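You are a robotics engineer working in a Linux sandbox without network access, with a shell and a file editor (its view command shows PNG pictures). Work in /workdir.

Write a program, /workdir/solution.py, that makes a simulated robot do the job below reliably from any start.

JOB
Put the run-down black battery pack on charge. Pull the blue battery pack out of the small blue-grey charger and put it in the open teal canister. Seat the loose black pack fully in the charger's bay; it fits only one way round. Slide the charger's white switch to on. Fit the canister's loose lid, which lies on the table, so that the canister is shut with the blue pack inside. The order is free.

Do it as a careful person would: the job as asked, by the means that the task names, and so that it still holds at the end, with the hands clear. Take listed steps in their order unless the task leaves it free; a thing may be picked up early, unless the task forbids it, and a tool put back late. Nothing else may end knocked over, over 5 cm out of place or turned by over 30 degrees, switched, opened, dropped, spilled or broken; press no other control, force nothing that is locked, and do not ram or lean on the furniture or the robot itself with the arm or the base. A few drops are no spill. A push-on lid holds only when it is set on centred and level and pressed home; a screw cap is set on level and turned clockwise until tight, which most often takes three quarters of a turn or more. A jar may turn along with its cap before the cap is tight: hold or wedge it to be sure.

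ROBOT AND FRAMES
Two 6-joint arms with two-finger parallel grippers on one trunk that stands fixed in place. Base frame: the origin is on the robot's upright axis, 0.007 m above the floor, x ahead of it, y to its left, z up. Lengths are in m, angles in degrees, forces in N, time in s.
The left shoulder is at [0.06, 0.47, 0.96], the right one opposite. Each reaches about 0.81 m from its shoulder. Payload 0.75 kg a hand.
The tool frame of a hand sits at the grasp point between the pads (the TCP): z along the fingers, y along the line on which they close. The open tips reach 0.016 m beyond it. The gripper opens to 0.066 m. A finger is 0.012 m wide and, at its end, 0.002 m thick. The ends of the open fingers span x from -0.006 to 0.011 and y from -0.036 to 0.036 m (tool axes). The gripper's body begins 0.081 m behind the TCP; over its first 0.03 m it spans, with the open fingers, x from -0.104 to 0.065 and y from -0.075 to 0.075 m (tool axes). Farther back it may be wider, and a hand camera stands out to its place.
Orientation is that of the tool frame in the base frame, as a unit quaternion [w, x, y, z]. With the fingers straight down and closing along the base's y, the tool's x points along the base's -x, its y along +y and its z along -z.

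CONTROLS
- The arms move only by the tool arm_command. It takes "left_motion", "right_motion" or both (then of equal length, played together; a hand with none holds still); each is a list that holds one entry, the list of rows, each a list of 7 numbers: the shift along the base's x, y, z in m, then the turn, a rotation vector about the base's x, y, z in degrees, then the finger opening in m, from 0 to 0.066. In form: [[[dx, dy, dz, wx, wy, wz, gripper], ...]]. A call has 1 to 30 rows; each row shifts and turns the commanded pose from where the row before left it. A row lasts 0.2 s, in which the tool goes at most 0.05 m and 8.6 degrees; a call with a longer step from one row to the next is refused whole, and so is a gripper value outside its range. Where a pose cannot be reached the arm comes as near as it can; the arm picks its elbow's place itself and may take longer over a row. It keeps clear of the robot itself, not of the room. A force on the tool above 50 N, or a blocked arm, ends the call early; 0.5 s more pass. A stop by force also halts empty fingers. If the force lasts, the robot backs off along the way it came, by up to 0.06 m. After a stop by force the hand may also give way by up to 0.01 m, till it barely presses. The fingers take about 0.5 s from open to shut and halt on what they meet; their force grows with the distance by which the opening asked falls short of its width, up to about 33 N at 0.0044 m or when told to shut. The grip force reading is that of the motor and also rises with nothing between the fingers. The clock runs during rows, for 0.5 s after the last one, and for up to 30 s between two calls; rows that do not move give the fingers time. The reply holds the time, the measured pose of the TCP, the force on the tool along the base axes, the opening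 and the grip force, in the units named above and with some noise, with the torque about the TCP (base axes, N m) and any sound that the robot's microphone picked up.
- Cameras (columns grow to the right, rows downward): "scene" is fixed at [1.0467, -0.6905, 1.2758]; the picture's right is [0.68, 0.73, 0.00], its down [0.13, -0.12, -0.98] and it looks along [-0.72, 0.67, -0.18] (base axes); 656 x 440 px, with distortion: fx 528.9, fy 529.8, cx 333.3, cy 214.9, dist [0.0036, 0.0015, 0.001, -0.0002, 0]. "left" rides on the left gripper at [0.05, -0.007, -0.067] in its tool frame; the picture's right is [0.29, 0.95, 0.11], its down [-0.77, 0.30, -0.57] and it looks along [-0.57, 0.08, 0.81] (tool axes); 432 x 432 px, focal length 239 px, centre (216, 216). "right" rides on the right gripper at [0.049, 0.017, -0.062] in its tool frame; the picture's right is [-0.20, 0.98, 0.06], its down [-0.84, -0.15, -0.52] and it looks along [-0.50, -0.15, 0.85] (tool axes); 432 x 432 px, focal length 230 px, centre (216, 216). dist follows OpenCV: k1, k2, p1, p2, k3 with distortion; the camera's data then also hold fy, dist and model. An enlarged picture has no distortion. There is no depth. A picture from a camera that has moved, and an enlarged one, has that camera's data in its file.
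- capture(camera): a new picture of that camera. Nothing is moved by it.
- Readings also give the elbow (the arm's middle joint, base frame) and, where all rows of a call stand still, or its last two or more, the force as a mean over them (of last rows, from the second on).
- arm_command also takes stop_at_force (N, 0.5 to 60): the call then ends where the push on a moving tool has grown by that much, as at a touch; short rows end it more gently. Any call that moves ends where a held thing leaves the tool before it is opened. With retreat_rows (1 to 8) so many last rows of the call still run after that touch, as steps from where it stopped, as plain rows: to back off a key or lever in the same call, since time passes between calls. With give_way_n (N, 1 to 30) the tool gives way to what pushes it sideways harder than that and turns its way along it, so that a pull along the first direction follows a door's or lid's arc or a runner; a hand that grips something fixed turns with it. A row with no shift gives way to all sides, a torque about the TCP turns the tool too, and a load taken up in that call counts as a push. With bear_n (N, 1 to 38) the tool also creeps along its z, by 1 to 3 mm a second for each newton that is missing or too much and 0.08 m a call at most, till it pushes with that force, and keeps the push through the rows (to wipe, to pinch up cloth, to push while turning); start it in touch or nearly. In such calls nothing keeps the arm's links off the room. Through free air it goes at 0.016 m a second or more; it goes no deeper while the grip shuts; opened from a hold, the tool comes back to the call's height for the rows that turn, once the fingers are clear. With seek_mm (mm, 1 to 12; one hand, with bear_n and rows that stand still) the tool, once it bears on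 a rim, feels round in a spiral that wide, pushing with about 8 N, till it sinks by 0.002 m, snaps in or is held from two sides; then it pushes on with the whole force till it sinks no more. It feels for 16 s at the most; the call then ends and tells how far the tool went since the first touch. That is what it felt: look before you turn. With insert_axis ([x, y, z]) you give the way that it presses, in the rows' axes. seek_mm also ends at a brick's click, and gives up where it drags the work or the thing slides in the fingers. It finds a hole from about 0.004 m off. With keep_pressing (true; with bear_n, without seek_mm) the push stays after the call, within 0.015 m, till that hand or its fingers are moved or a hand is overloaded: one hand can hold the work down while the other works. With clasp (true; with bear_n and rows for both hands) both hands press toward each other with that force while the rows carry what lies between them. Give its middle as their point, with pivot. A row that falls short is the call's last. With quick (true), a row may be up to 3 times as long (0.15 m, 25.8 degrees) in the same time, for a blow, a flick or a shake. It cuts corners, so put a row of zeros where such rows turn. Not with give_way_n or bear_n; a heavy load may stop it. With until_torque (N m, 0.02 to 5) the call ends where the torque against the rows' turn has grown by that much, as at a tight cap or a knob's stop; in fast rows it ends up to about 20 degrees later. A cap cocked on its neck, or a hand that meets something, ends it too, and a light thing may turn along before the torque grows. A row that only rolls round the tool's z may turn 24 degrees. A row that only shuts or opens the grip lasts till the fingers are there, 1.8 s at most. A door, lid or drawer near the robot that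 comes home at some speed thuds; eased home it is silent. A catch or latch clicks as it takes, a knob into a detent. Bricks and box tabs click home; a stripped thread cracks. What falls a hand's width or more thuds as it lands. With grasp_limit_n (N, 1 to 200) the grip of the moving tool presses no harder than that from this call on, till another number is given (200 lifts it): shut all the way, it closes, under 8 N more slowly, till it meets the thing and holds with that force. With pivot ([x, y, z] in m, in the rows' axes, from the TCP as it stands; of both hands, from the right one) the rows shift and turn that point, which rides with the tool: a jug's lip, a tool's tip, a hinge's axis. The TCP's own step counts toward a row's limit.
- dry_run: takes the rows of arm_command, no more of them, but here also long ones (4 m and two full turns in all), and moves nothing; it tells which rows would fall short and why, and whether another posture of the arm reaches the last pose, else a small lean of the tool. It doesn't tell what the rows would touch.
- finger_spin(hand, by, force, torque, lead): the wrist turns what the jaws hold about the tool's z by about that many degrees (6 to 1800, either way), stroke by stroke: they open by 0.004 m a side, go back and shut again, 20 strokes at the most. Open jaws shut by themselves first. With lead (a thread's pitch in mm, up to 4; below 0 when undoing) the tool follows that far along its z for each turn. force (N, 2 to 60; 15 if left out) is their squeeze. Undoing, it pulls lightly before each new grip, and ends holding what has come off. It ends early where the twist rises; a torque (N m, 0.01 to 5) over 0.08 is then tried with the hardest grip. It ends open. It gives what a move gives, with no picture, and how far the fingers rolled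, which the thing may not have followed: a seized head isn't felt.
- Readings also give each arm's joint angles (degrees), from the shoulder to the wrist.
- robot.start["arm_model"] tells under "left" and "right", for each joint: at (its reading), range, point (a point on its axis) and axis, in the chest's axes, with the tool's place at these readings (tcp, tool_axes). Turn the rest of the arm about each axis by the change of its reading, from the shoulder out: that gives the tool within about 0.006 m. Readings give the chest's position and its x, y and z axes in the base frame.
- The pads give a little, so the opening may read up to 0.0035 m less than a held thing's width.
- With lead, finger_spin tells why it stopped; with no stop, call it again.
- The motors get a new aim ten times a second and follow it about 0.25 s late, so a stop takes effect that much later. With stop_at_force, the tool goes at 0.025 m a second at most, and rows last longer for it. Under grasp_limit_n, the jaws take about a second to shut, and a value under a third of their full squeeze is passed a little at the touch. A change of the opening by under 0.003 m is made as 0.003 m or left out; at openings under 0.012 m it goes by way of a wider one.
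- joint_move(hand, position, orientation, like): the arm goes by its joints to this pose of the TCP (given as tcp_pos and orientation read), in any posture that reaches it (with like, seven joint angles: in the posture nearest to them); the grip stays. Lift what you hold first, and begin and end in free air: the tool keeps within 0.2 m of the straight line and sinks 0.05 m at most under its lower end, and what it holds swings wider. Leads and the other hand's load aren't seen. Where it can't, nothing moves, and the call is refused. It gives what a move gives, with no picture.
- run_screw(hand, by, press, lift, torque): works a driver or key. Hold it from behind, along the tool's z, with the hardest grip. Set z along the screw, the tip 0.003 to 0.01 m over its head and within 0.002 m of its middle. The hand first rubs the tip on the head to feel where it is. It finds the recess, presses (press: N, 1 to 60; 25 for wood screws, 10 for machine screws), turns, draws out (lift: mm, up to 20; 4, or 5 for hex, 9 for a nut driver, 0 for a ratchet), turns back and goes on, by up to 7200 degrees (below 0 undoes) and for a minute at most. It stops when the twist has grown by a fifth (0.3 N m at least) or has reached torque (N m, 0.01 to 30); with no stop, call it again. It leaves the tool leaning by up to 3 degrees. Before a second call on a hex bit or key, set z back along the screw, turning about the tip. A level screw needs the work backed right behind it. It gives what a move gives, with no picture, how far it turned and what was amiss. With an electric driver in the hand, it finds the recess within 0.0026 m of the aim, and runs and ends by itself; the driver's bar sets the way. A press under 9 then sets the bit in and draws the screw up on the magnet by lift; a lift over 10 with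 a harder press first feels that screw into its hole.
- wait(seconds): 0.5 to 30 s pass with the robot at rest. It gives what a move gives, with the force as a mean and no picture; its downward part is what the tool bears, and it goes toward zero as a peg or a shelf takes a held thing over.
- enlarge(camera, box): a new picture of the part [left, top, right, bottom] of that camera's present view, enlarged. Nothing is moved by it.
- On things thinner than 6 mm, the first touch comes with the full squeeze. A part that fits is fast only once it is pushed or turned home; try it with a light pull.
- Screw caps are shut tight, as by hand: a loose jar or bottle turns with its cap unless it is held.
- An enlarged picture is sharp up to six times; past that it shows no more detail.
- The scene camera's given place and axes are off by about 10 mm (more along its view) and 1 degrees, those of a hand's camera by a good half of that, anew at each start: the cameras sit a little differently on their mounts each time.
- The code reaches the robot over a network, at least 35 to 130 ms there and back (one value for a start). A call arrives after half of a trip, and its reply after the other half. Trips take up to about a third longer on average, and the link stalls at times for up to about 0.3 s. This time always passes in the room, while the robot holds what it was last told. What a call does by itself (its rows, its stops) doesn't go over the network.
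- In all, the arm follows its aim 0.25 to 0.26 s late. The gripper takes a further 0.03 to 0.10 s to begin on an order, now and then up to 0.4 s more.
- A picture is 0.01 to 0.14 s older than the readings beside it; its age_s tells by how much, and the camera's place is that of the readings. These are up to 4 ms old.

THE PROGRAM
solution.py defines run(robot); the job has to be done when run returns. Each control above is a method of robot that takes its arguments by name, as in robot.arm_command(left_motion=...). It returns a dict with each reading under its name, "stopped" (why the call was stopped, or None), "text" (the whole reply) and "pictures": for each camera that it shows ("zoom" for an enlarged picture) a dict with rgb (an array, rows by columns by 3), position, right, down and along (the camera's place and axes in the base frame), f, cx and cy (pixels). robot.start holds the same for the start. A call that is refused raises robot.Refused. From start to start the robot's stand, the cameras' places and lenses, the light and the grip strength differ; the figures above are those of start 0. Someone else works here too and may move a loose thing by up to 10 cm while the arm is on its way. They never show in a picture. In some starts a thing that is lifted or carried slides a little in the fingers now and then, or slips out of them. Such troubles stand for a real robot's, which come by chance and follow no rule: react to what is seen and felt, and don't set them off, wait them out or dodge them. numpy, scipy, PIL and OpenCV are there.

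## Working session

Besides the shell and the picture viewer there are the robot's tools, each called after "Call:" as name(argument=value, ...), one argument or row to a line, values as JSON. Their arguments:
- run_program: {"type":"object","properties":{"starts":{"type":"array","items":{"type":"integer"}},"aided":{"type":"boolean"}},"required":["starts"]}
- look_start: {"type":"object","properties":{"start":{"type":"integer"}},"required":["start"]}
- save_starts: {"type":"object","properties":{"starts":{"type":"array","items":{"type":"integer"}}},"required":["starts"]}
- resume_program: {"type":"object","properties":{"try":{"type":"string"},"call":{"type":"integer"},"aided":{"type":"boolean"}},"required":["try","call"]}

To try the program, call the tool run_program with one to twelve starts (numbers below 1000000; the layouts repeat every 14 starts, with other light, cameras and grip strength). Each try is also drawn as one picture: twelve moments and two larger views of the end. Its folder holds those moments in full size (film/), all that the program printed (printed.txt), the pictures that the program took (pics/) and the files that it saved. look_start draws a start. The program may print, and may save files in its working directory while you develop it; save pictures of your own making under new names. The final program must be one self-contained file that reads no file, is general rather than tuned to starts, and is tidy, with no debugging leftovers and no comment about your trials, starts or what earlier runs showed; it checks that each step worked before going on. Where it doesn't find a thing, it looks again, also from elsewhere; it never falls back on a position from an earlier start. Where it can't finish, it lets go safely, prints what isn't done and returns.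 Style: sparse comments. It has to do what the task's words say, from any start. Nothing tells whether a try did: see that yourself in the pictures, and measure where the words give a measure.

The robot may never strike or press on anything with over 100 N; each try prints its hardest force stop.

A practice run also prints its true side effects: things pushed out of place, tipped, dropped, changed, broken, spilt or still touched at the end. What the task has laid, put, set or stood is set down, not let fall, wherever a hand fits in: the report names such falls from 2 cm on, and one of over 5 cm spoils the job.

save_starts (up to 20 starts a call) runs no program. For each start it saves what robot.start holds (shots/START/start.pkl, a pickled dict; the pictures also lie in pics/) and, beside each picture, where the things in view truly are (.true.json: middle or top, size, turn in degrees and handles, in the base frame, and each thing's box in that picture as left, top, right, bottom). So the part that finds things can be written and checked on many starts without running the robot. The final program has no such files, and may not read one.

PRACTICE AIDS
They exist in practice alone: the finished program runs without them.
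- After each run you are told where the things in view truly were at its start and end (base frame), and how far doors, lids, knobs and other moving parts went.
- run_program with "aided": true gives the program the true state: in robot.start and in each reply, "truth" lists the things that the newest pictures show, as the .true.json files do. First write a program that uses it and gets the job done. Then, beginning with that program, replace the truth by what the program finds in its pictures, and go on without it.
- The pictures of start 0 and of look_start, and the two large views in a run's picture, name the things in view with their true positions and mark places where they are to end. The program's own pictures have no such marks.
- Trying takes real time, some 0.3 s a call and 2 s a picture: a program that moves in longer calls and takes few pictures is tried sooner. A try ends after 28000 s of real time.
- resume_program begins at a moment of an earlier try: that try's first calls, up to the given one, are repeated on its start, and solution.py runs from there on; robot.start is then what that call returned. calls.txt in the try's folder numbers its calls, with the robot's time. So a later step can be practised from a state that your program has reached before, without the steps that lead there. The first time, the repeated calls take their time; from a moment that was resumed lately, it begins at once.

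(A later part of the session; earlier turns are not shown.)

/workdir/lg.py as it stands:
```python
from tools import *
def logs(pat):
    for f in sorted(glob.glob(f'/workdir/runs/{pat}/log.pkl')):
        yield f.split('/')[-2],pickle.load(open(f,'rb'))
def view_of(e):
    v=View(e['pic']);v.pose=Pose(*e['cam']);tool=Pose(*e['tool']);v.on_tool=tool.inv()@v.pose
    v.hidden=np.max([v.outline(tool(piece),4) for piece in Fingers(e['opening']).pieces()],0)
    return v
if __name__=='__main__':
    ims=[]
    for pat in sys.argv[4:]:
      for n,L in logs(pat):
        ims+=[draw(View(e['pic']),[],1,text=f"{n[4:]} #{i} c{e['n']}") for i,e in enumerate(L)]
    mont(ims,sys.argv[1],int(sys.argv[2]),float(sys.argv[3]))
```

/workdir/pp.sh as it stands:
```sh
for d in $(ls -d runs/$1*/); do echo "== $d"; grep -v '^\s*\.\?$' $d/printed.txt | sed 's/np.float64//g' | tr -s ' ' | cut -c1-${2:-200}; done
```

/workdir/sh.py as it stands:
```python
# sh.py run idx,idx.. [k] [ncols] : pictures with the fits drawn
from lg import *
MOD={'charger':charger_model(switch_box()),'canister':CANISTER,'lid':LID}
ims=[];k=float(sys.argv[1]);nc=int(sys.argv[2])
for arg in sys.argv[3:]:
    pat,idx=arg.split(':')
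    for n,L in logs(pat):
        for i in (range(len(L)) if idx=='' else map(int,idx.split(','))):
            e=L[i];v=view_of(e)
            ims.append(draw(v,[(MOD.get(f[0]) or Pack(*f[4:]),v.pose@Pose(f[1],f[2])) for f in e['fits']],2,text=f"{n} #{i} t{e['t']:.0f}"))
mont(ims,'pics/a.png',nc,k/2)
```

```bash
cd /workdir; ./pp.sh 031_start20 170 | sed -n '/STEP seat_black/,/STEP switch_on/p' | head -130
```

```text
[108|56] STEP seat_black
[124|60] look#11 black : black 0.92/8[-1 -1 -1]
[128|62] settle [0 0 0] o66.1 z922.6 L30 F8 [-186 -81 -4] yaw 5 tilt 0/0 @[ 579 -263 916]
[130|63] grip 0 o44.8 z922.4 L30 F5 [-186 -80 -4] yaw 5 tilt 0/0 @[ 579 -263 916]
[131|64] lift 0.015 o44.8 z940.0 L31 F-12 [-189 -82 13] yaw 5 tilt 1/0 @[ 579 -263 916]
[131|65] look#12 : HELD 0.87 d[ 1.9 -0.3 -0.9] r[ 0.6 0.5 -0.3] tilt 2/1
[137|67] look#13 charg : HELD 0.85 d[0.1 0.1 0.4] r[-0.3 0.9 0.4] tilt 0/1 charg 0.97/3[ 0 -5 -1]
[142|70] look#14 charg : HELD 0.83 d[ 0.8 -0. -0. ] r[ 0.2 0.9 -0.9] tilt 1/1 charg 0.94/2[ 0 -5 -1]
[144|71] settle [-1 1 0] o44.8 z964.6 L35 F0 [19 2 41] yaw -1 tilt 7/0 @[ 579 -263 916]
[146|73] touch_down -2.3 o44.8 z956.3 L36 F9 [19 2 33] yaw -1 tilt 8/0 @[ 579 -263 916]
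[148|74] bear 6 o44.8 z956.1 L36 F18 [19 2 33] yaw 0 tilt 7/0 @[ 579 -263 916]
[149|75] pressmove 6 [-3.4 0.6 -0.2] o44.8 L34.8 F[16. 9. 2.] [18 1 33] yaw 0 tilt 7/0 @[ 573 -266 916]
[152|76] pressmove 6 [-1.7 0.9 4.2] o44.8 L28.0 F[-17. -8. 6.] [20 1 34] yaw 1 tilt 3/0 @[ 578 -262 916]
[153|77] bear 12 o45.1 z957.6 L28 F11 [18 1 34] yaw 1 tilt 3/0 @[ 578 -262 916]
[154|78] bear 18 o44.8 z957.5 L27 F22 [19 1 34] yaw 1 tilt 2/0 @[ 576 -262 916]
[156|79] bear 24 o44.8 z956.6 L26 F28 [18 1 34] yaw 1 tilt 2/0 @[ 574 -262 916]
[157|80] bear 30 o44.8 z953.5 L25 F35 [16 1 34] yaw 1 tilt 0/0 @[ 571 -263 916]
[159|81] bear 0 o44.8 z952.7 L24 F-3 [18 3 34] yaw 1 tilt 0/0 @[ 569 -263 916]
[159|81] TROUBLE the black pack does not snap in
[160|82] grip 0 o44.8 z952.7 L24 F-4 [18 3 34] yaw 1 tilt 0/0 @[ 569 -263 916]
[162|83] lift 0.03 o44.8 z982.7 L24 F-10 [18 5 64] yaw 2 tilt 0/0 @[ 569 -263 916]
[162|83] STEP seat_black
[164|85] look#15 charg : HELD 0.77 d[ 2.5 0.2 -2.5] r[0.1 4. 1.3] tilt 4/4 charg 0.97/1[ 0 -5 -1]
[167|87] look#16 charg : HELD 0.83 d[ 0.6 -0.6 -2.2] r[ 0.6 0.1 -0.5] tilt 1/1 charg 0.95/1[ 0 -5 -1]
[171|89] settle [0 1 3][0 0 2] o44.8 z961.7 L31 F1 [22 2 44] yaw 0 tilt 8/0 @[ 569 -263 916]
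[173|91] touch_down -2.2 o44.8 z951.6 L32 F10 [22 1 34] yaw 0 tilt 9/0 @[ 570 -263 916]
[174|92] bear 6 o44.8 z951.2 L32 F15 [22 1 34] yaw 0 tilt 9/0 @[ 570 -263 916]
[176|93] pressmove 6 [-3.3 -0.5 -0.6] o44.8 L30.4 F[16. 9. 2.] [18 0 34] yaw 0 tilt 7/0 @[ 565 -266 916]
[179|94] pressmove 6 [-2.2 0. 1.5] o44.8 L23.4 F[-17. -9. 6.] [20 1 32] yaw -1 tilt 1/0 @[ 568 -263 916]
[180|95] bear 12 o44.8 z950.2 L23 F16 [20 0 32] yaw -1 tilt 1/0 @[ 568 -262 916]
[181|96] bear 18 o44.8 z949.9 L22 F25 [20 0 32] yaw -2 tilt 2/0 @[ 566 -262 916]
[182|97] bear 24 o44.8 z949.6 L22 F31 [20 0 32] yaw -1 tilt 2/0 @[ 564 -262 916]
[184|98] bear 30 o44.8 z949.3 L21 F32 [20 0 31] yaw -1 tilt 3/0 @[ 561 -262 916]
[186|99] bear 0 o44.8 z950.4 L21 F-1 [21 0 32] yaw -1 tilt 3/0 @[ 559 -262 916]
[186|99] TROUBLE the black pack does not snap in
[187|100] grip 0 o44.8 z950.4 L21 F-1 [21 0 32] yaw -1 tilt 3/0 @[ 559 -262 916]
[189|101] lift 0.03 o44.8 z978.3 L20 F-9 [20 0 59] yaw -1 tilt 4/0 @[ 558 -262 916]
[189|101] STEP seat_black
[190|103] look#17 charg : HELD 0.92 d[ 0.2 -0.2 -0.4] r[ 0. -0.2 -0. ] tilt 0/1 charg 0.96/0[ 0 -5 -1]
[194|106] look#18 charg : HELD 0.91 d[0.3 0.3 0.1] r[0.2 0.2 0.1] tilt 0/1 charg 0.96/0[ 0 -5 -1]
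[198|110] settle [ 0 -2 -1][-1 -2 0][-1 -1 -1][1 0 2] o44.8 z961.6 L31 F-3 [22 2 44] yaw 0 tilt 8/0 @[ 558 -262 916]
[203|113] touch_down -2.1 o44.8 z951.1 L32 F10 [21 2 34] yaw -1 tilt 9/0 @[ 560 -262 916]
[204|114] bear 6 o44.8 z951.0 L32 F8 [20 2 34] yaw -1 tilt 9/0 @[ 561 -262 916]
[206|115] pressmove 6 [-3.2 0. -0.1] o44.8 L30.5 F[4. 5. 0.] [18 0 34] yaw -1 tilt 7/0 @[ 554 -265 916]
[208|116] pressmove 6 [-1.3 -0.8 1.6] o44.8 L23.6 F[-18. -9. 4.] [20 1 32] yaw -1 tilt 1/0 @[ 558 -263 916]
[210|117] bear 12 o44.8 z949.9 L23 F11 [20 0 32] yaw -2 tilt 1/0 @[ 558 -263 916]
[211|118] bear 18 o44.8 z949.9 L23 F21 [20 0 32] yaw -2 tilt 1/0 @[ 557 -263 916]
[212|119] bear 24 o44.8 z949.5 L22 F23 [20 -1 32] yaw -2 tilt 2/0 @[ 555 -262 916]
[213|120] bear 30 o44.8 z949.4 L22 F32 [20 1 32] yaw -2 tilt 2/0 @[ 553 -263 916]
[216|121] bear 0 o44.8 z950.4 L22 F-2 [21 0 32] yaw -2 tilt 3/0 @[ 553 -262 916]
[216|121] TROUBLE the black pack does not snap in
[217|122] grip 0 o44.8 z950.4 L22 F-3 [21 0 32] yaw -2 tilt 3/0 @[ 553 -262 916]
[219|123] lift 0.03 o44.8 z979.1 L21 F-10 [21 0 61] yaw -2 tilt 3/0 @[ 553 -262 916]
[219|123] STEP seat_black
[219|124] look#19 charg : HELD 0.87 d[ 0.1 -0.3 -0.3] r[ 0.2 -0.2 -0.1] tilt 3/3 charg 0.95/0[ 0 -6 -1]
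[221|126] look#20 charg : HELD 0.90 d[-0.1 0.2 0.1] r[-0.1 -0.2 0.2] tilt 0/1 charg 0.94/0[ 0 -6 -1]
[222|127] settle [-1 0 1] o44.8 z960.4 L31 F-1 [20 1 43] yaw 1 tilt 8/0 @[ 553 -262 916]
[225|129] touch_down -2.1 o44.8 z950.9 L32 F8 [20 0 34] yaw 0 tilt 8/0 @[ 554 -262 916]
[226|130] bear 6 o44.8 z950.7 L32 F11 [20 0 34] yaw 0 tilt 9/0 @[ 554 -262 916]
[227|131] pressmove 6 [-2.6 0.8 -0.3] o44.8 L30.9 F[16. 9. 2.] [18 -1 33] yaw -1 tilt 8/0 @[ 550 -264 916]
[230|132] pressmove 6 [-1.2 -0.6 1.8] o44.8 L24.1 F[-17. -8. 5.] [20 0 32] yaw -1 tilt 1/0 @[ 554 -263 916]
[231|133] bear 12 o44.8 z950.0 L24 F10 [20 0 32] yaw -1 tilt 1/0 @[ 553 -263 916]
[232|134] bear 18 o44.8 z949.6 L23 F22 [20 0 32] yaw -2 tilt 2/0 @[ 552 -263 916]
[234|135] bear 24 o44.8 z949.5 L23 F27 [20 1 32] yaw -1 tilt 2/0 @[ 551 -263 916]
[235|136] bear 30 o44.8 z949.2 L22 F33 [21 0 32] yaw -1 tilt 3/0 @[ 548 -263 916]
[237|137] bear 0 o44.8 z950.0 L22 F2 [20 0 32] yaw -1 tilt 3/0 @[ 549 -263 916]
[237|137] TROUBLE the black pack does not snap in
[238|138] grip 0 o44.8 z950.0 L22 F3 [20 0 32] yaw -1 tilt 3/0 @[ 549 -263 916]
[241|139] lift 0.03 o44.8 z979.9 L22 F-10 [21 1 62] yaw -1 tilt 3/0 @[ 549 -263 916]
[241|139] STEP seat_black
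[241|140] look#21 charg : HELD 0.85 d[ 0.1 -0.2 -0.2] r[ 0.2 -0.9 0.2] tilt 4/3 charg 0.93/0[ 0 -6 -1]
[242|142] look#22 charg : HELD 0.87 d[-0.3 -0.1 -0.1] r[0.2 0. 0. ] tilt 0/1 charg 0.94/0[ 0 -5 -1]
[244|143] settle [-1 0 1] o44.8 z959.5 L32 F-0 [20 1 43] yaw 0 tilt 8/0 @[ 549 -263 916]
[246|145] touch_down -2.1 o44.8 z950.6 L32 F8 [19 0 34] yaw -1 tilt 8/0 @[ 550 -263 916]
[247|146] bear 6 o44.8 z950.2 L33 F10 [19 0 34] yaw -1 tilt 9/0 @[ 551 -263 916]
[249|147] pressmove 6 [-2.6 0. -0.1] o44.8 L32.0 F[9. 4. 1.] [18 0 34] yaw -2 tilt 8/0 @[ 545 -266 916]
[252|148] pressmove 6 [-1.9 -0.7 3.8] o44.8 L25.6 F[-16. -8. 7.] [20 1 34] yaw -1 tilt 1/0 @[ 548 -265 916]
[253|149] bear 12 o44.8 z951.7 L26 F16 [20 1 34] yaw -2 tilt 1/0 @[ 548 -265 916]
[254|150] bear 18 o44.8 z951.0 L25 F19 [20 1 34] yaw -2 tilt 0/0 @[ 548 -265 916]
[255|151] bear 24 o45.1 z950.2 L24 F27 [20 0 34] yaw -3 tilt 3/0 @[ 546 -265 916]
[256|152] bear 30 o45.1 z949.2 L24 F33 [21 0 33] yaw -4 tilt 5/0 @[ 543 -265 916]
[258|153] bear 0 o44.8 z950.5 L24 F4 [20 0 34] yaw -4 tilt 5/0 @[ 544 -265 916]
[258|153] TROUBLE the black pack does not snap in
[260|154] grip 0 o44.8 z950.5 L24 F4 [20 0 34] yaw -4 tilt 5/0 @[ 544 -265 916]
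[262|155] lift 0.03 o44.8 z980.2 L24 F-10 [21 0 63] yaw -4 tilt 5/0 @[ 544 -265 916]
[262|155] STEP seat_black
[266|157] look#23 : HELD 0.97 d[ 1.1 0.2 -1.1] r[-0.6 -2.8 0.1] tilt 2/4
[271|160] touch_down -0.0 o44.8 z912.8 L28 F15 [-105 -15 -4] yaw 10 tilt 1/0 @[ 544 -265 916]
[272|161] grip 0.066 o65.1 z913.0 L28 F13 [-105 -15 -4] yaw 10 tilt 0/0 @[ 544 -265 916]
[276|162] lift 0.04 o65.8 z956.9 L29 F-10 [-105 -15 -4] yaw 10 tilt 0/0 @[ 544 -265 916]
[285|165] look#24 black : black 0.96/2[ 3 -4 -1]
[288|167] settle [ 0 -1 -1] o65.8 z921.2 L30 F3 [-105 -15 -4] yaw 10 tilt 0/0 @[ 544 -265 916]
[290|168] grip 0 o44.8 z921.0 L30 F3 [-105 -16 -4] yaw 10 tilt 0/0 @[ 544 -265 916]
[291|169] lift 0.015 o44.8 z933.0 L31 F-8 [-105 -16 8] yaw 10 tilt 1/0 @[ 544 -265 916]
[291|170] look#25 : HELD 0.85 d[-0.7 -0.2 1.2] r[-0. 0.6 0.1] tilt 1/1
[303|173] look#26 charg : HELD 0.81 d[0. 0.3 0.5] r[ 1.1 0.3 -1.3] tilt 1/1 charg 0.97/0[ 1 -5 -1]
[306|175] look#27 charg : HELD 0.89 d[-0.8 -0.2 0.3] r[-0.4 -0.5 1.3] tilt 0/1 charg 0.95/1[ 1 -5 -1]
[310|179] settle [-1 0 3][ 0 -1 -2][-1 -1 -4][ 0 0 -2] o44.8 z965.5 L37 F-3 [20 0 40] yaw -180 tilt 7/0 @[ 544 -265 916]
[313|181] touch_down -2.4 o44.8 z959.3 L37 F8 [20 -1 34] yaw -180 tilt 8/0 @[ 544 -265 916]
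[314|182] bear 6 o44.8 z959.0 L37 F13 [20 -1 34] yaw -180 tilt 8/0 @[ 544 -265 916]
[315|183] pressmove 6 [-3.9 -0.5 -1.7] o44.8 L36.2 F[14. 9. 3.] [19 -1 33] yaw 179 tilt 7/0 @[ 538 -268 916]
[318|184] pressmove 6 [-2.3 0.3 -0.2] o44.8 L29.4 F[-12. -7. 6.] [21 1 31] yaw 179 tilt 2/0 @[ 542 -265 916]
[319|185] bear 12 o44.8 z956.2 L29 F12 [20 1 31] yaw 178 tilt 2/0 @[ 542 -265 916]
[320|186] !! heard: snap
[320|186] bear 18 o44.8 z955.2 L28 F16 [20 0 30] yaw 178 tilt 0/0 @[ 540 -265 916]
[322|187] bear 0 o44.8 z955.4 L28 F-1 [20 0 30] yaw 178 tilt 0/0 @[ 540 -264 916]
[323|188] grip 0.066 o65.8 z954.9 L28 F-2 [20 0 30] yaw 178 tilt 0/0 @[ 540 -264 916]
[326|189] lift 0.04 o65.8 z994.1 L28 F-8 [20 0 30] yaw 178 tilt 0/0 @[ 540 -264 916]
[326|189] STEP switch_on
```

```bash
cd /workdir && for r in 029_start3 029_start4 029_start5 029_start7 030_start4 030_start7 031_start22 031_start24 031_start26 031_start27 031_start28; do echo == $r; ./pp.sh $r 150 | sed -n '/STEP seat_black/,/STEP switch_on/p' | grep -a "pressmove\|bear\|snap\|TROUBLE" | cut -d' ' -f2- | sed 's/o4[0-9.]* //; s/@.*//' ; done
```

```text
== 029_start3
bear 6 z960.5 L43 F8 [19 2 35] yaw 1 tilt 10/0 
pressmove 6 [-2.2 -3.3 -1.1] L42.3 F[19. 18. 4.] [17 -3 34] yaw 1 tilt 10/0 
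pressmove 6 [-2.2 -2. -1. ] L34.9 F[-21. -18. 4.] [20 1 31] yaw 0 tilt 1/0 
bear 12 z957.2 L35 F9 [19 1 31] yaw 0 tilt 1/0 
!! heard: snap
bear 18 z956.8 L34 F18 [20 0 30] yaw 1 tilt 0/0 
bear 0 z956.5 L34 F0 [20 0 30] yaw 0 tilt 0/0 
== 029_start4
bear 6 z957.7 L39 F16 [20 0 34] yaw 2 tilt 10/0 
pressmove 6 [-3.3 -0.3 -0.9] L37.8 F[20. 9. 5.] [17 -2 34] yaw 1 tilt 10/0 
pressmove 6 [-2.4 0.2 -0.6] L30.3 F[-21. -10. 5.] [21 0 31] yaw 1 tilt 1/0 
bear 12 z955.0 L30 F12 [20 0 30] yaw 1 tilt 1/0 
bear 18 z955.1 L30 F17 [19 0 30] yaw 1 tilt 1/0 
!! heard: snap
bear 24 z954.7 L29 F27 [19 0 30] yaw 1 tilt 0/0 
bear 0 z954.0 L28 F-0 [20 0 30] yaw 1 tilt 0/0 
== 029_start5
bear 6 z955.9 L49 F11 [20 -1 34] yaw -2 tilt 10/0 
pressmove 6 [-1.7 0.3 -0.5] L48.3 F[ 13. -12. 0.] [17 2 34] yaw -1 tilt 10/0 
pressmove 6 [-3. 0.7 -1.2] L40.4 F[-21. 17. 6.] [20 0 30] yaw 1 tilt 0/0 
bear 12 z952.8 L40 F21 [20 0 30] yaw 1 tilt 0/0 
bear 18 z952.8 L39 F23 [20 1 30] yaw 1 tilt 1/0 
bear 24 z952.6 L39 F28 [19 1 30] yaw 1 tilt 1/0 
!! heard: snap | stopped in row 3 (left hand): the force on the tool passed its limit at 50 N (the readings are from after the stop); the com
bear 30 z952.8 L38 F-5 [19 0 30] yaw 0 tilt 0/0 
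bear 0 z953.6 L38 F-4 [19 0 30] yaw 0 tilt 0/0 
== 029_start7
bear 6 z972.5 L39 F13 [21 -2 35] yaw 0 tilt 10/0 
pressmove 6 [-1.5 -0.1 -0.9] L38.5 F[ 19. -15. 4.] [17 0 34] yaw -1 tilt 10/0 
pressmove 6 [-4. 3.1 -1.5] L29.9 F[-24. 16. 5.] [21 0 31] yaw 0 tilt 1/0 
!! heard: snap
bear 12 z968.5 L30 F10 [21 0 30] yaw 0 tilt 0/0 
bear 0 z968.7 L29 F-1 [20 0 30] yaw 0 tilt 0/0 
== 030_start4
bear 6 z960.1 L31 F16 [20 -1 32] yaw -179 tilt 4/0 
pressmove 6 [-2.3 0.8 0.2] L30.3 F[22. 10. 4.] [20 -2 32] yaw 179 tilt 5/0 
pressmove 6 [-2.5 0.2 3.1] L22.6 F[-23. -10. 4.] [22 1 31] yaw -180 tilt 7/0 
bear 12 z960.7 L22 F11 [22 1 31] yaw 179 tilt 8/0 
bear 18 z960.5 L22 F21 [21 0 31] yaw -180 tilt 7/0 
!! heard: snap
bear 24 z958.8 L21 F20 [19 0 30] yaw 179 tilt 0/0 
bear 0 z958.7 L20 F2 [19 0 30] yaw 179 tilt 0/0 
== 030_start7
bear 6 z971.0 L37 F17 [19 -1 35] yaw -180 tilt 8/0 
pressmove 6 [-3.7 0.4 -1.1] L36.6 F[ 18. -13. 3.] [17 1 33] yaw 179 tilt 8/0 
pressmove 6 [-5.5 2.5 -0.5] L28.3 F[-21. 17. 3.] [21 -1 31] yaw 179 tilt 3/0 
bear 12 z967.9 L28 F16 [21 -1 31] yaw 179 tilt 3/0 
bear 18 z967.9 L28 F21 [20 -1 31] yaw 179 tilt 3/0 
!! heard: snap
bear 24 z967.2 L28 F22 [20 -1 30] yaw -180 tilt 0/0 
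bear 0 z967.5 L28 F-3 [20 -1 30] yaw -180 tilt 0/0 
== 031_start22
bear 6 z967.7 L41 F12 [21 0 34] yaw -1 tilt 11/0 
pressmove 6 [-1.2 -0.2 -0.8] L40.1 F[ 20. -12. 5.] [17 2 33] yaw 0 tilt 11/0 
pressmove 6 [-2.3 1.5 -0.7] L33.0 F[-20. 12. 4.] [21 0 30] yaw -1 tilt 1/0 
bear 12 z964.4 L33 F22 [20 0 30] yaw -1 tilt 1/0 
!! heard: snap
bear 18 z963.9 L33 F18 [20 0 30] yaw -1 tilt 0/0 
bear 0 z963.6 L33 F-2 [20 0 30] yaw -1 tilt 0/0 
== 031_start24
bear 6 z972.2 L37 F15 [22 -2 35] yaw 1 tilt 8/0 
pressmove 6 [-1.8 -1. -1.7] L36.1 F[17. 12. 2.] [18 -2 34] yaw 0 tilt 8/0 
pressmove 6 [-2.8 -1.3 -1.5] L28.6 F[-18. -12. 4.] [21 0 31] yaw 1 tilt 2/0 
bear 12 z968.4 L28 F14 [21 -1 31] yaw 1 tilt 3/0 
bear 18 z968.3 L28 F20 [20 -1 31] yaw 1 tilt 2/0 
!! heard: snap
bear 24 z967.4 L28 F22 [20 -1 30] yaw 1 tilt 0/0 
bear 0 z967.7 L28 F3 [20 0 29] yaw 1 tilt 0/0 
== 031_start26
TROUBLE the arm was stopped
bear 6 z980.9 L47 F19 [21 1 33] yaw 1 tilt 12/0 
pressmove 6 [-1.4 1.5 0.4] L43.4 F[ 0. -0. 5.] [19 0 32] yaw 0 tilt 8/0 
pressmove 6 [-1.9 0.8 2. ] L36.2 F[-15. -11. 10.] [20 1 31] yaw -1 tilt 2/0 
!! heard: snap
bear 12 z979.8 L35 F17 [20 0 30] yaw -2 tilt 0/0 
bear 0 z980.0 L35 F4 [20 0 30] yaw -2 tilt 0/0 
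== 031_start27
bear 6 z950.1 L37 F11 [21 1 34] yaw 1 tilt 8/0 
pressmove 6 [-2.3 -0.1 -1.1] L36.0 F[20. 9. 4.] [18 -1 33] yaw 0 tilt 8/0 
pressmove 6 [-3.6 -1.2 -0.9] L28.0 F[-21. -8. 4.] [21 1 30] yaw 1 tilt 2/0 
bear 12 z946.8 L28 F10 [20 0 30] yaw 1 tilt 2/0 
bear 18 z946.7 L27 F18 [19 -1 30] yaw 1 tilt 2/0 
!! heard: snap
bear 24 z946.2 L26 F19 [19 0 30] yaw 1 tilt 0/0 
bear 0 z946.2 L26 F1 [20 0 30] yaw 1 tilt 0/0 
== 031_start28
bear 6 z953.9 L39 F10 [21 -1 34] yaw 0 tilt 10/0 
pressmove 6 [-1.6 0.7 -1.3] L38.4 F[ 20. -15. 5.] [17 1 33] yaw -1 tilt 9/0 
pressmove 6 [-3.7 1.8 -0.3] L30.8 F[-21. 16. 3.] [20 0 31] yaw 1 tilt 1/0 
bear 12 z951.5 L30 F10 [19 0 31] yaw 1 tilt 2/0 
bear 18 z951.1 L30 F18 [20 0 30] yaw 0 tilt 1/0 
!! heard: snap
bear 24 z950.5 L29 F28 [20 -1 30] yaw 1 tilt 0/0 
bear 0 z950.5 L28 F-4 [20 -1 30] yaw 1 tilt 0/0 
```

```bash
cd /workdir; head -5 runs/031_start20/calls.txt | cut -c1-300; ./pp.sh 031_start24 190 | sed -n '/STEP shut_canister/,$p' | head -48;  ./pp.sh 031_start25 190; ./pp.sh 031_start28 190 | sed -n '/STEP shut_canister/,$p' | head -18
```

```text
1 1.3 s joint_move
2 8.0 s arm_command
3 11.0 s arm_command
4 11.1 s capture
5 15.6 s capture
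[168|90] STEP shut_canister
[181|95] look#19 lid : lid 0.92/2[-2 5 4]
[184|97] settle [0 0 1] o42.5 z955.4 L33 F6 [162 38 -46] yaw 11 tilt 0/0 @[413 0 974]
[185|98] grip 0 o20.0 z955.4 L33 F2 [166 40 -46] yaw 11 tilt 0/0 @[413 0 974]
[188|100] lift 0.015 o20.0 z968.8 L32 F-6 [164 42 -32] yaw 10 tilt 0/0 @[413 0 974]
[188|101] look#20 : HELD 0.93 d[ 2.9 -1.5 -0.5] r[1.7 0.8 1.1] tilt 2/0
[195|103] look#21 canis : HELD 0.92 d[-0.1 -0. -0. ] r[0. 0. 0.] tilt 11/10 canis 0.90/19[-1 -7 3]
[200|105] look#22 : HELD 0.93 d[ 0.3 0.3 -0.1] r[-0.3 -0. -0.2] tilt 0/2
[204|108] settle [ 2 0 -8][ 1 0 -2][1 0 0] o20.0 z1096.9 L33 F4 [-1 -3 97] yaw -7 tilt 2/0 @[413 0 974]
[206|109] touch_down 11.1 o20.0 z1088.1 L34 F12 [-2 -3 88] yaw -7 tilt 2/0 @[413 0 974]
[206|110] look#23 : HELD 0.93 d[-0.7 -0.4 0.1] r[ 0.4 -0.6 0.3] tilt 2/2
[207|111] bear 6 o20.0 z1086.7 L33 F1 [-2 -1 87] yaw -8 tilt 3/0 @[412 0 974]
[208|112] bear 12 o19.6 z1081.8 L32 F16 [-4 0 82] yaw -9 tilt 8/0 @[412 1 974]
[210|113] bear 18 o19.6 z1082.1 L30 F21 [-4 1 82] yaw -9 tilt 8/0 @[407 6 974]
[211|114] bear 24 o19.6 z1083.4 L29 F24 [-7 4 82] yaw -9 tilt 11/3 @[404 10 976]
[213|115] bear 0 o19.6 z1086.4 L29 F-5 [-5 2 87] yaw -6 tilt 12/0 @[400 13 974]
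[213|115] TROUBLE the lid does not snap on
[214|116] grip 0 o19.6 z1086.4 L29 F-5 [-5 2 87] yaw -6 tilt 12/0 @[400 13 974]
[216|117] lift 0.03 o19.6 z1116.0 L29 F-14 [ -6 1 117] yaw -6 tilt 12/0 @[400 13 974]
[216|117] STEP shut_canister
[220|119] look#24 canis : HELD 0.89 d[ 9.1 -3.4 3.5] r[ 4.1 14.2 3.3] tilt 25/24 canis 0.89/4[ 6 -10 3]
[222|120] TROUBLE there is no room for the hand
[223|121] grip 0 o19.6 z1137.0 L43 F6 [-121 49 137] yaw -5 tilt 24/0 @[400 13 974]
[225|122] lift 0.03 o19.6 z1169.0 L43 F-12 [-121 50 169] yaw -5 tilt 24/0 @[400 13 974]
[225|122] STEP shut_canister
[226|124] look#25 canis : HELD 0.87 d[ 0.2 0.1 -0. ] r[0. 0.2 0. ] tilt 24/24 canis 0.90/2[ 6 -8 3]
[226|124] TROUBLE there is no room for the hand
[228|125] grip 0 o19.6 z1135.5 L42 F6 [-120 50 137] yaw -4 tilt 24/0 @[400 13 974]
[230|126] lift 0.03 o19.6 z1165.8 L42 F-11 [-120 50 167] yaw -4 tilt 23/0 @[400 13 974]
[230|126] STEP shut_canister
[232|128] look#26 canis : HELD 0.89 d[-0.2 -0.1 -0.1] r[ 0.3 -0.1 0.1] tilt 24/24 canis 0.91/0[ 6 -8 3]
[232|128] TROUBLE there is no room for the hand
[233|129] grip 0 o19.6 z1136.1 L42 F6 [-121 51 137] yaw -4 tilt 24/0 @[400 13 974]
[235|130] lift 0.03 o19.6 z1166.4 L42 F-12 [-121 50 168] yaw -4 tilt 24/0 @[400 13 974]
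[235|130] STEP shut_canister
[237|132] look#27 canis : HELD 0.88 d[0.1 0.1 0.1] r[ 0. -0.1 -0. ] tilt 24/23 canis 0.90/0[ 6 -8 3]
[237|132] TROUBLE there is no room for the hand
[238|133] grip 0 o19.6 z1136.2 L42 F6 [-121 50 137] yaw -4 tilt 23/0 @[400 13 974]
[240|134] lift 0.03 o19.6 z1167.6 L42 F-12 [-121 49 169] yaw -4 tilt 24/0 @[400 13 974]
[240|134] STEP shut_canister
[242|136] look#28 canis : HELD 0.88 d[ 0.1 -0.1 -0.4] r[ 0.2 -0. 0.1] tilt 24/24 canis 0.90/0[ 6 -8 3]
[242|136] TROUBLE there is no room for the hand
[243|137] grip 0 o19.6 z1135.2 L42 F7 [-121 50 136] yaw -4 tilt 24/0 @[400 13 974]
[246|138] lift 0.03 o19.6 z1165.8 L42 F-11 [-120 50 167] yaw -4 tilt 24/0 @[400 13 974]
[246|138] STEP shut_canister
[247|140] look#29 canis : HELD 0.87 d[ 0.4 -0. 0.2] r[ 0.1 -0.1 0. ] tilt 24/24 canis 0.89/0[ 6 -8 3]
[247|140] TROUBLE there is no room for the hand
[248|141] grip 0 o19.6 z1135.5 L42 F7 [-122 50 137] yaw -5 tilt 24/0 @[400 13 974]
== runs/031_start25/
[11|4] look#0 charg : charg 0.90/1[ 0 0 -1]
[11|5] look#1 canis,lid,black : charg 0.90/0[0 0 0] canis 0.98/0[-4 -4 2] black 0.78/0[243 297 1]
[11|6] look#2 lid : canis 0.98/0[-4 -3 1] charg 0.90/0[0 0 1]
[20|8] look#3 lid : 
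[23|10] look#4 lid : 
[27|12] look#5 lid : canis 0.96/1[ 0 -9 3]
[30|14] look#6 lid : 
[36|16] look#7 lid : canis 0.97/1[ 2 -8 2] charg 0.88/4[-2 -8 0]
[41|18] look#8 lid : 
[48|20] look#9 lid : canis 0.92/5[ 2 -8 -3]
Stopped: cannot find the lid. Not done: pull the blue pack out, put it in the canister, seat the black pack, switch the charger on, shut the canister.
[50|21] grip 0.066 o66.1 z1153.2 L30 F-2 
[52|22] lift 0.03 o66.1 z1183.9 L30 F-16 
[53|23] grip 0.066 o66.1 z1183.9 L30 F-16 
[58|24] cpu 8.9 pics 10
[169|94] STEP shut_canister
[189|98] look#19 lid : lid 0.93/1[ 6 1 -3]
[192|100] settle [ 0 -1 0] o42.1 z934.9 L30 F6 [178 33 -45] yaw -14 tilt 0/0 @[472 338 960]
[193|101] grip 0 o20.2 z934.2 L30 F6 [179 32 -45] yaw -14 tilt 0/0 @[472 338 960]
[195|102] lift 0.015 o20.2 z944.9 L29 F-11 [178 33 -34] yaw -15 tilt 1/0 @[472 338 960]
[195|103] look#20 : HELD 0.87 d[ 1.3 0.1 -1.9] r[-0.3 0.6 -0.2] tilt 0/1
[202|105] look#21 canis : HELD 0.87 d[-0.1 0.1 0.2] r[-0.1 0. -0. ] tilt 13/13 charg 0.76/6[ 4 0 -1]
[220|109] look#22 canis : HELD 0.88 d[0. 0. 0.3] r[-0.1 0.1 -0. ] tilt 2/1
[222|111] look#23 canis : HELD 0.86 d[-0. -0.2 -0.4] r[0.2 0. 0.1] tilt 2/1
[226|113] look#24 canis : HELD 0.86 d[ 0. -0. 0.3] r[-0.1 -0.1 -0. ] tilt 1/1
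[231|115] look#25 canis : HELD 0.86 d[ 0.2 -0.2 -0.2] r[0.1 0.1 0.1] tilt 1/1
[236|117] look#26 canis : HELD 0.89 d[-0.1 0.3 0.3] r[-0.3 0.2 -0.2] tilt 1/0
[240|119] look#27 canis : HELD 0.88 d[ 0.2 -0.1 -0.2] r[ 0.1 -0.2 0. ] tilt 1/1
[246|121] look#28 canis : HELD 0.86 d[-0.2 -0.1 0.3] r[0.1 0. 0. ] tilt 1/1
[246|121] TROUBLE cannot find the canister
[247|122] grip 0 o20.2 z1146.0 L30 F8 [-84 176 165] yaw 55 tilt 1/0 @[472 338 960]
[249|123] lift 0.03 o20.2 z1177.5 L30 F-15 [-84 177 196] yaw 56 tilt 1/0 @[472 338 960]
[249|123] STEP shut_canister
```

```bash
cd /workdir && python3 sh.py 0.75 5 031_start25:
```

```text
(no output)
```

View /workdir/pics/a.png

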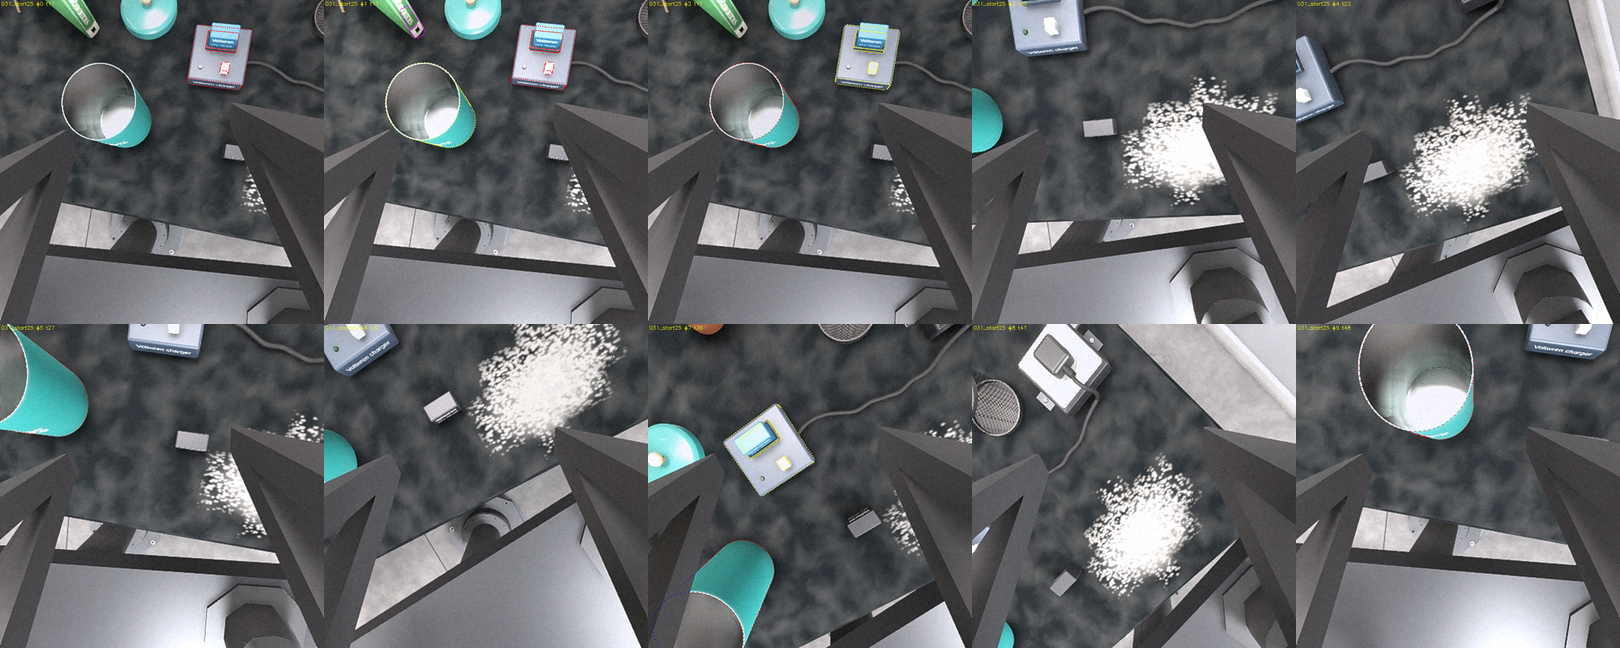

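```bash
cd /workdir
python3 sh.py 0.9 4 031_start28:21,22,23 031_start24:21,23 031_start22:20 031_start26:22 031_start27:18; grep -a "look#.*canis :\|touch_down" runs/031_start2[0267]/printed.txt | grep -a "HELD\|o19\|o20" | tr -s ' ' | cut -c6-190 | grep -a -v "^$" | tail -24
```

```text
031_start20/printed.txt:[88|43] look#9 canis : HELD 0.93 d[ 0.2 -0.2 2.1] r[ 0.1 3.3 -0.7] tilt 9/10 canis 1.00/2[-1 -5 0]
031_start20/printed.txt:[376|213] look#32 canis : HELD 0.86 d[ 0.1 -0.2 0.2] r[ 0.2 -0.1 0.2] tilt 1/1 canis 0.89/2[ 1 -6 0]
031_start20/printed.txt:[390|223] touch_down -1.0 o19.9 z1060.5 L45 F13 [ 1 1 75] yaw 59 tilt 0/0 @[457 -93 965]
031_start22/printed.txt:[73|40] look#9 canis : HELD 0.94 d[-0.5 0.3 0.4] r[-0.3 -0.1 0. ] tilt 6/6 canis 0.99/1[11 10 1] black 0.76/2[18 9 1]
031_start22/printed.txt:[179|100] look#21 canis : HELD 0.90 d[-0.1 0.2 0.1] r[-0.2 0.1 -0.1] tilt 12/12 canis 0.89/2[ 9 11 -1] charg 0.81/13[15 12 1]
031_start22/printed.txt:[192|109] touch_down -2.1 o19.8 z1068.2 L31 F19 [ 0 0 76] yaw -16 tilt 0/0 @[459 359 970]
031_start26/printed.txt:[90|41] look#10 canis : HELD 0.88 d[0.2 0.1 2.8] r[-0.2 4.1 0.9] tilt 17/19 canis 0.99/0[ 5 -8 -2]
031_start26/printed.txt:[222|112] look#23 canis : HELD 0.81 d[ 0.1 -0.2 0.3] r[ 0.2 -0. 0.2] tilt 2/2 canis 0.97/0[ 4 -12 -2] charg 0.78/1[ 0 -13 -2]
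031_start26/printed.txt:[234|119] touch_down 7.0 o19.8 z1079.1 L46 F12 [ 2 1 83] yaw 20 tilt 5/1 @[419 -18 979]
031_start27/printed.txt:[90|41] look#9 canis : HELD 0.88 d[-0.8 -0.1 0.8] r[ 0.3 0.8 -0.2] tilt 10/10 canis 1.00/5[-2 -2 -2]
031_start27/printed.txt:[203|98] look#19 canis : HELD 0.86 d[-0.3 0.1 -0.2] r[-0.1 0.1 -0.1] tilt 8/9 canis 0.98/0[-2 -3 -5]
031_start27/printed.txt:[212|104] touch_down 7.9 o19.8 z1062.0 L35 F6 [ 0 0 86] yaw 13 tilt 1/0 @[490 -97 960]
```

View /workdir/pics/a.png

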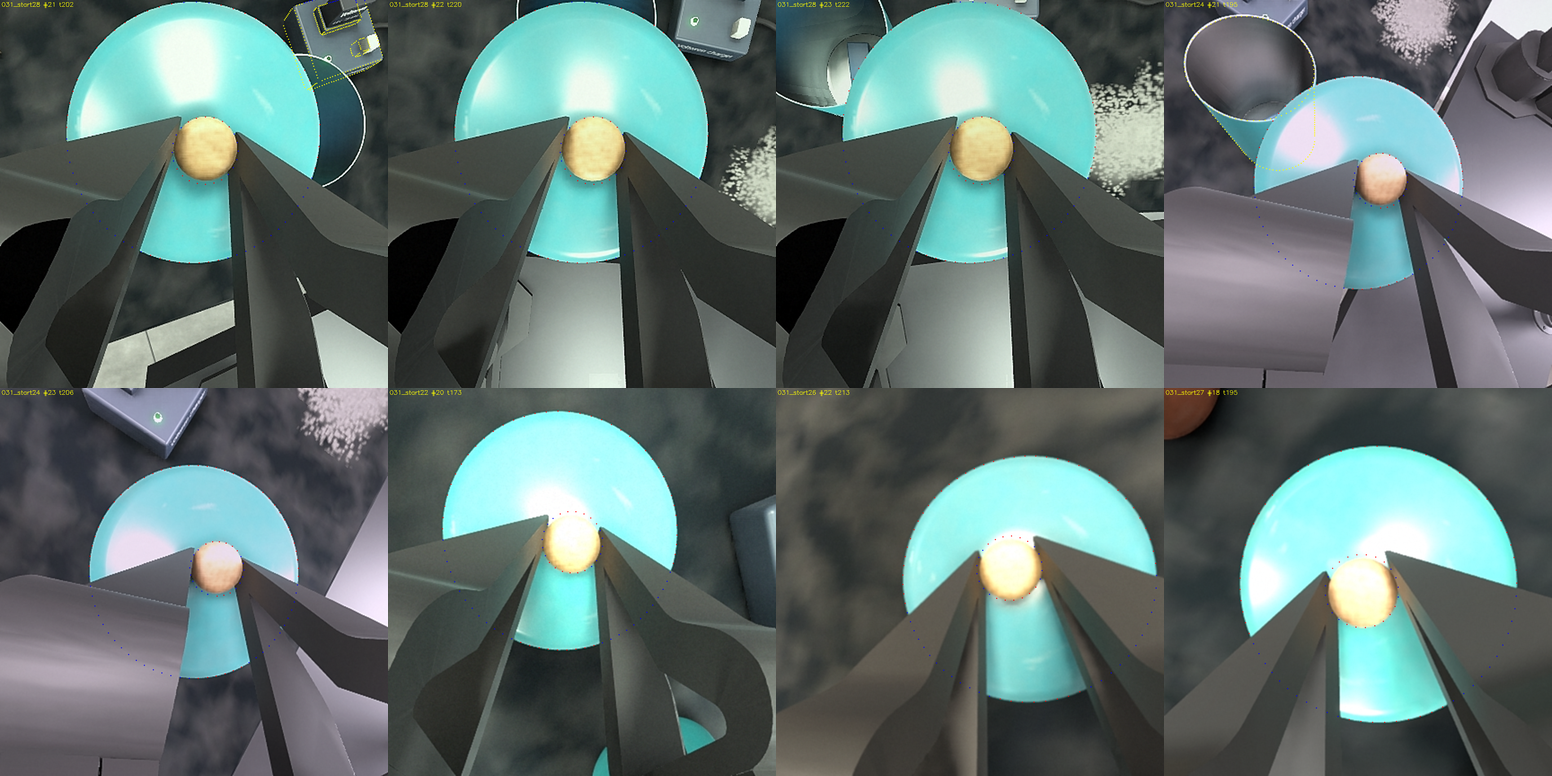

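```bash
cd /workdir && for r in 029_start3 029_start4 029_start5 029_start7 030_start7 031_start20 031_start22 031_start26 031_start27; do echo == $r; ./pp.sh $r 150 | sed -n '/STEP shut_can/,$p' | tac | sed '/settle/q' | tac | grep -av "cpu\|lift\|bear 0" | cut -d' ' -f2- | sed 's/o[126][0-9.]* //; s/yaw -\?[0-9]* //' ; done
```

```text
== 029_start3
settle [0 1 0] z1082.4 L48 F5 [ 4 -2 93] tilt 0/0 @[442 39 971]
!! heard: snap
touch_down -0.2 z1065.8 L49 F12 [ 1 -1 76] tilt 2/2 @[444 37 972]
grip 0.066 z1062.2 L49 F1 [ 0 0 75] tilt 0/0 @[442 39 971]
== 029_start4
settle [1 1 2][0 1 2][0 0 3][-2 1 0] z1081.5 L40 F2 [ 2 6 91] tilt 2/0 @[ 485 -101 966]
touch_down 7.6 z1072.2 L41 F18 [ 1 5 82] tilt 9/0 @[ 485 -101 967]
bear 6 z1072.0 L41 F20 [ 1 4 83] tilt 9/0 @[ 485 -101 966]
!! heard: snap
bear 12 z1065.1 L40 F20 [ 0 1 75] tilt 1/0 @[ 485 -101 967]
grip 0.066 z1061.2 L39 F8 [ 0 0 76] tilt 0/0 @[ 485 -101 966]
== 029_start5
settle [ 0 -2 0][ 0 0 -1] z1076.6 L31 F-2 [-2 1 90] tilt 1/0 @[453 265 964]
!! heard: snap
touch_down 1.1 z1061.5 L32 F15 [ 0 0 76] tilt 0/0 @[452 266 964]
grip 0.066 z1061.6 L32 F6 [ 0 0 76] tilt 0/0 @[452 266 964]
== 029_start7
settle [ 1 -2 4][ 0 -2 3][-1 -2 3][-1 -2 3] z1094.6 L31 F12 [-4 -5 93] tilt 7/1 @[429 341 974]
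touch_down -0.0 z1074.9 L31 F10 [-1 -1 77] tilt 3/0 @[428 341 974]
bear 6 z1074.7 L31 F10 [-2 0 77] tilt 2/1 @[428 341 974]
!! heard: snap
bear 12 z1075.6 L31 F12 [-4 1 75] tilt 3/3 @[425 342 976]
grip 0.066 z1075.7 L31 F-3 [ 0 0 75] tilt 0/0 @[428 342 974]
== 030_start7
settle [-2 2 -4][ 1 0 -2] z1098.5 L30 F-10 [-1 -1 99] tilt 1/0 @[428 341 974]
!! heard: snap
touch_down -4.4 z1073.6 L31 F14 [ 1 0 76] tilt 1/0 @[429 341 974]
grip 0.066 z1073.5 L30 F5 [ 0 0 75] tilt 0/0 @[429 342 974]
== 031_start20
settle [ 0 1 -2][-1 0 -4][-1 0 -2][-1 -1 0] z1081.0 L43 F-12 [-1 -2 96] tilt 1/0 @[457 -93 964]
!! heard: snap
touch_down -1.0 z1060.5 L45 F13 [ 1 1 75] tilt 0/0 @[457 -93 965]
look#34 : HELD 0.90 d[-0.2 -0.5 -0.4] r[ 0.5 -0.8 0.5] tilt 1/0
grip 0.066 z1060.0 L45 F5 [ 0 0 76] tilt 0/0 @[457 -93 964]
== 031_start22
settle [-1 1 0][ 1 1 -1][0 0 3][-1 0 2] z1092.0 L30 F-9 [-3 0 99] tilt 0/0 @[459 359 970]
!! heard: snap
touch_down -2.1 z1068.2 L31 F19 [ 0 0 76] tilt 0/0 @[459 359 970]
look#23 : HELD 0.91 d[-0.6 0.5 -0.3] r[-0.6 -1. -0.3] tilt 0/0
grip 0.066 z1066.4 L31 F4 [ 0 0 76] tilt 0/0 @[459 359 970]
== 031_start26
settle [ 0 0 -4][-2 0 -4][ 0 -1 -2][0 0 2] z1094.0 L45 F-8 [ 1 -1 100] tilt 1/0 @[421 -18 977]
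touch_down 7.0 z1079.1 L46 F12 [ 2 1 83] tilt 5/1 @[419 -18 979]
look#25 : HELD 0.88 d[-2.8 -1. -2.9] r[ 1. -5. 0.9] tilt 4/6
bear 6 z1074.1 L45 F5 [ 1 0 80] tilt 5/0 @[419 -18 977]
!! heard: snap
bear 12 z1070.0 L45 F14 [ 0 0 76] tilt 1/0 @[419 -18 977]
grip 0.066 z1070.3 L45 F8 [ 0 0 76] tilt 0/0 @[419 -18 977]
== 031_start27
settle [-1 1 0][ 0 1 -1][ 1 0 -1] z1073.2 L34 F5 [ 1 1 96] tilt 1/0 @[490 -97 960]
touch_down 7.9 z1062.0 L35 F6 [ 0 0 86] tilt 1/0 @[490 -97 960]
look#21 : HELD 0.87 d[-0.7 -0. -0.3] r[ 0. -1.3 -0. ] tilt 0/1
bear 6 z1055.1 L34 F5 [ 0 -1 78] tilt 1/0 @[488 -98 960]
!! heard: snap
bear 12 z1052.5 L33 F14 [ 0 0 76] tilt 0/0 @[ 484 -102 960]
!! heard: pop
grip 0.066 z1054.6 L34 F5 [ 0 0 77] tilt 0/0 @[ 483 -103 960]
```

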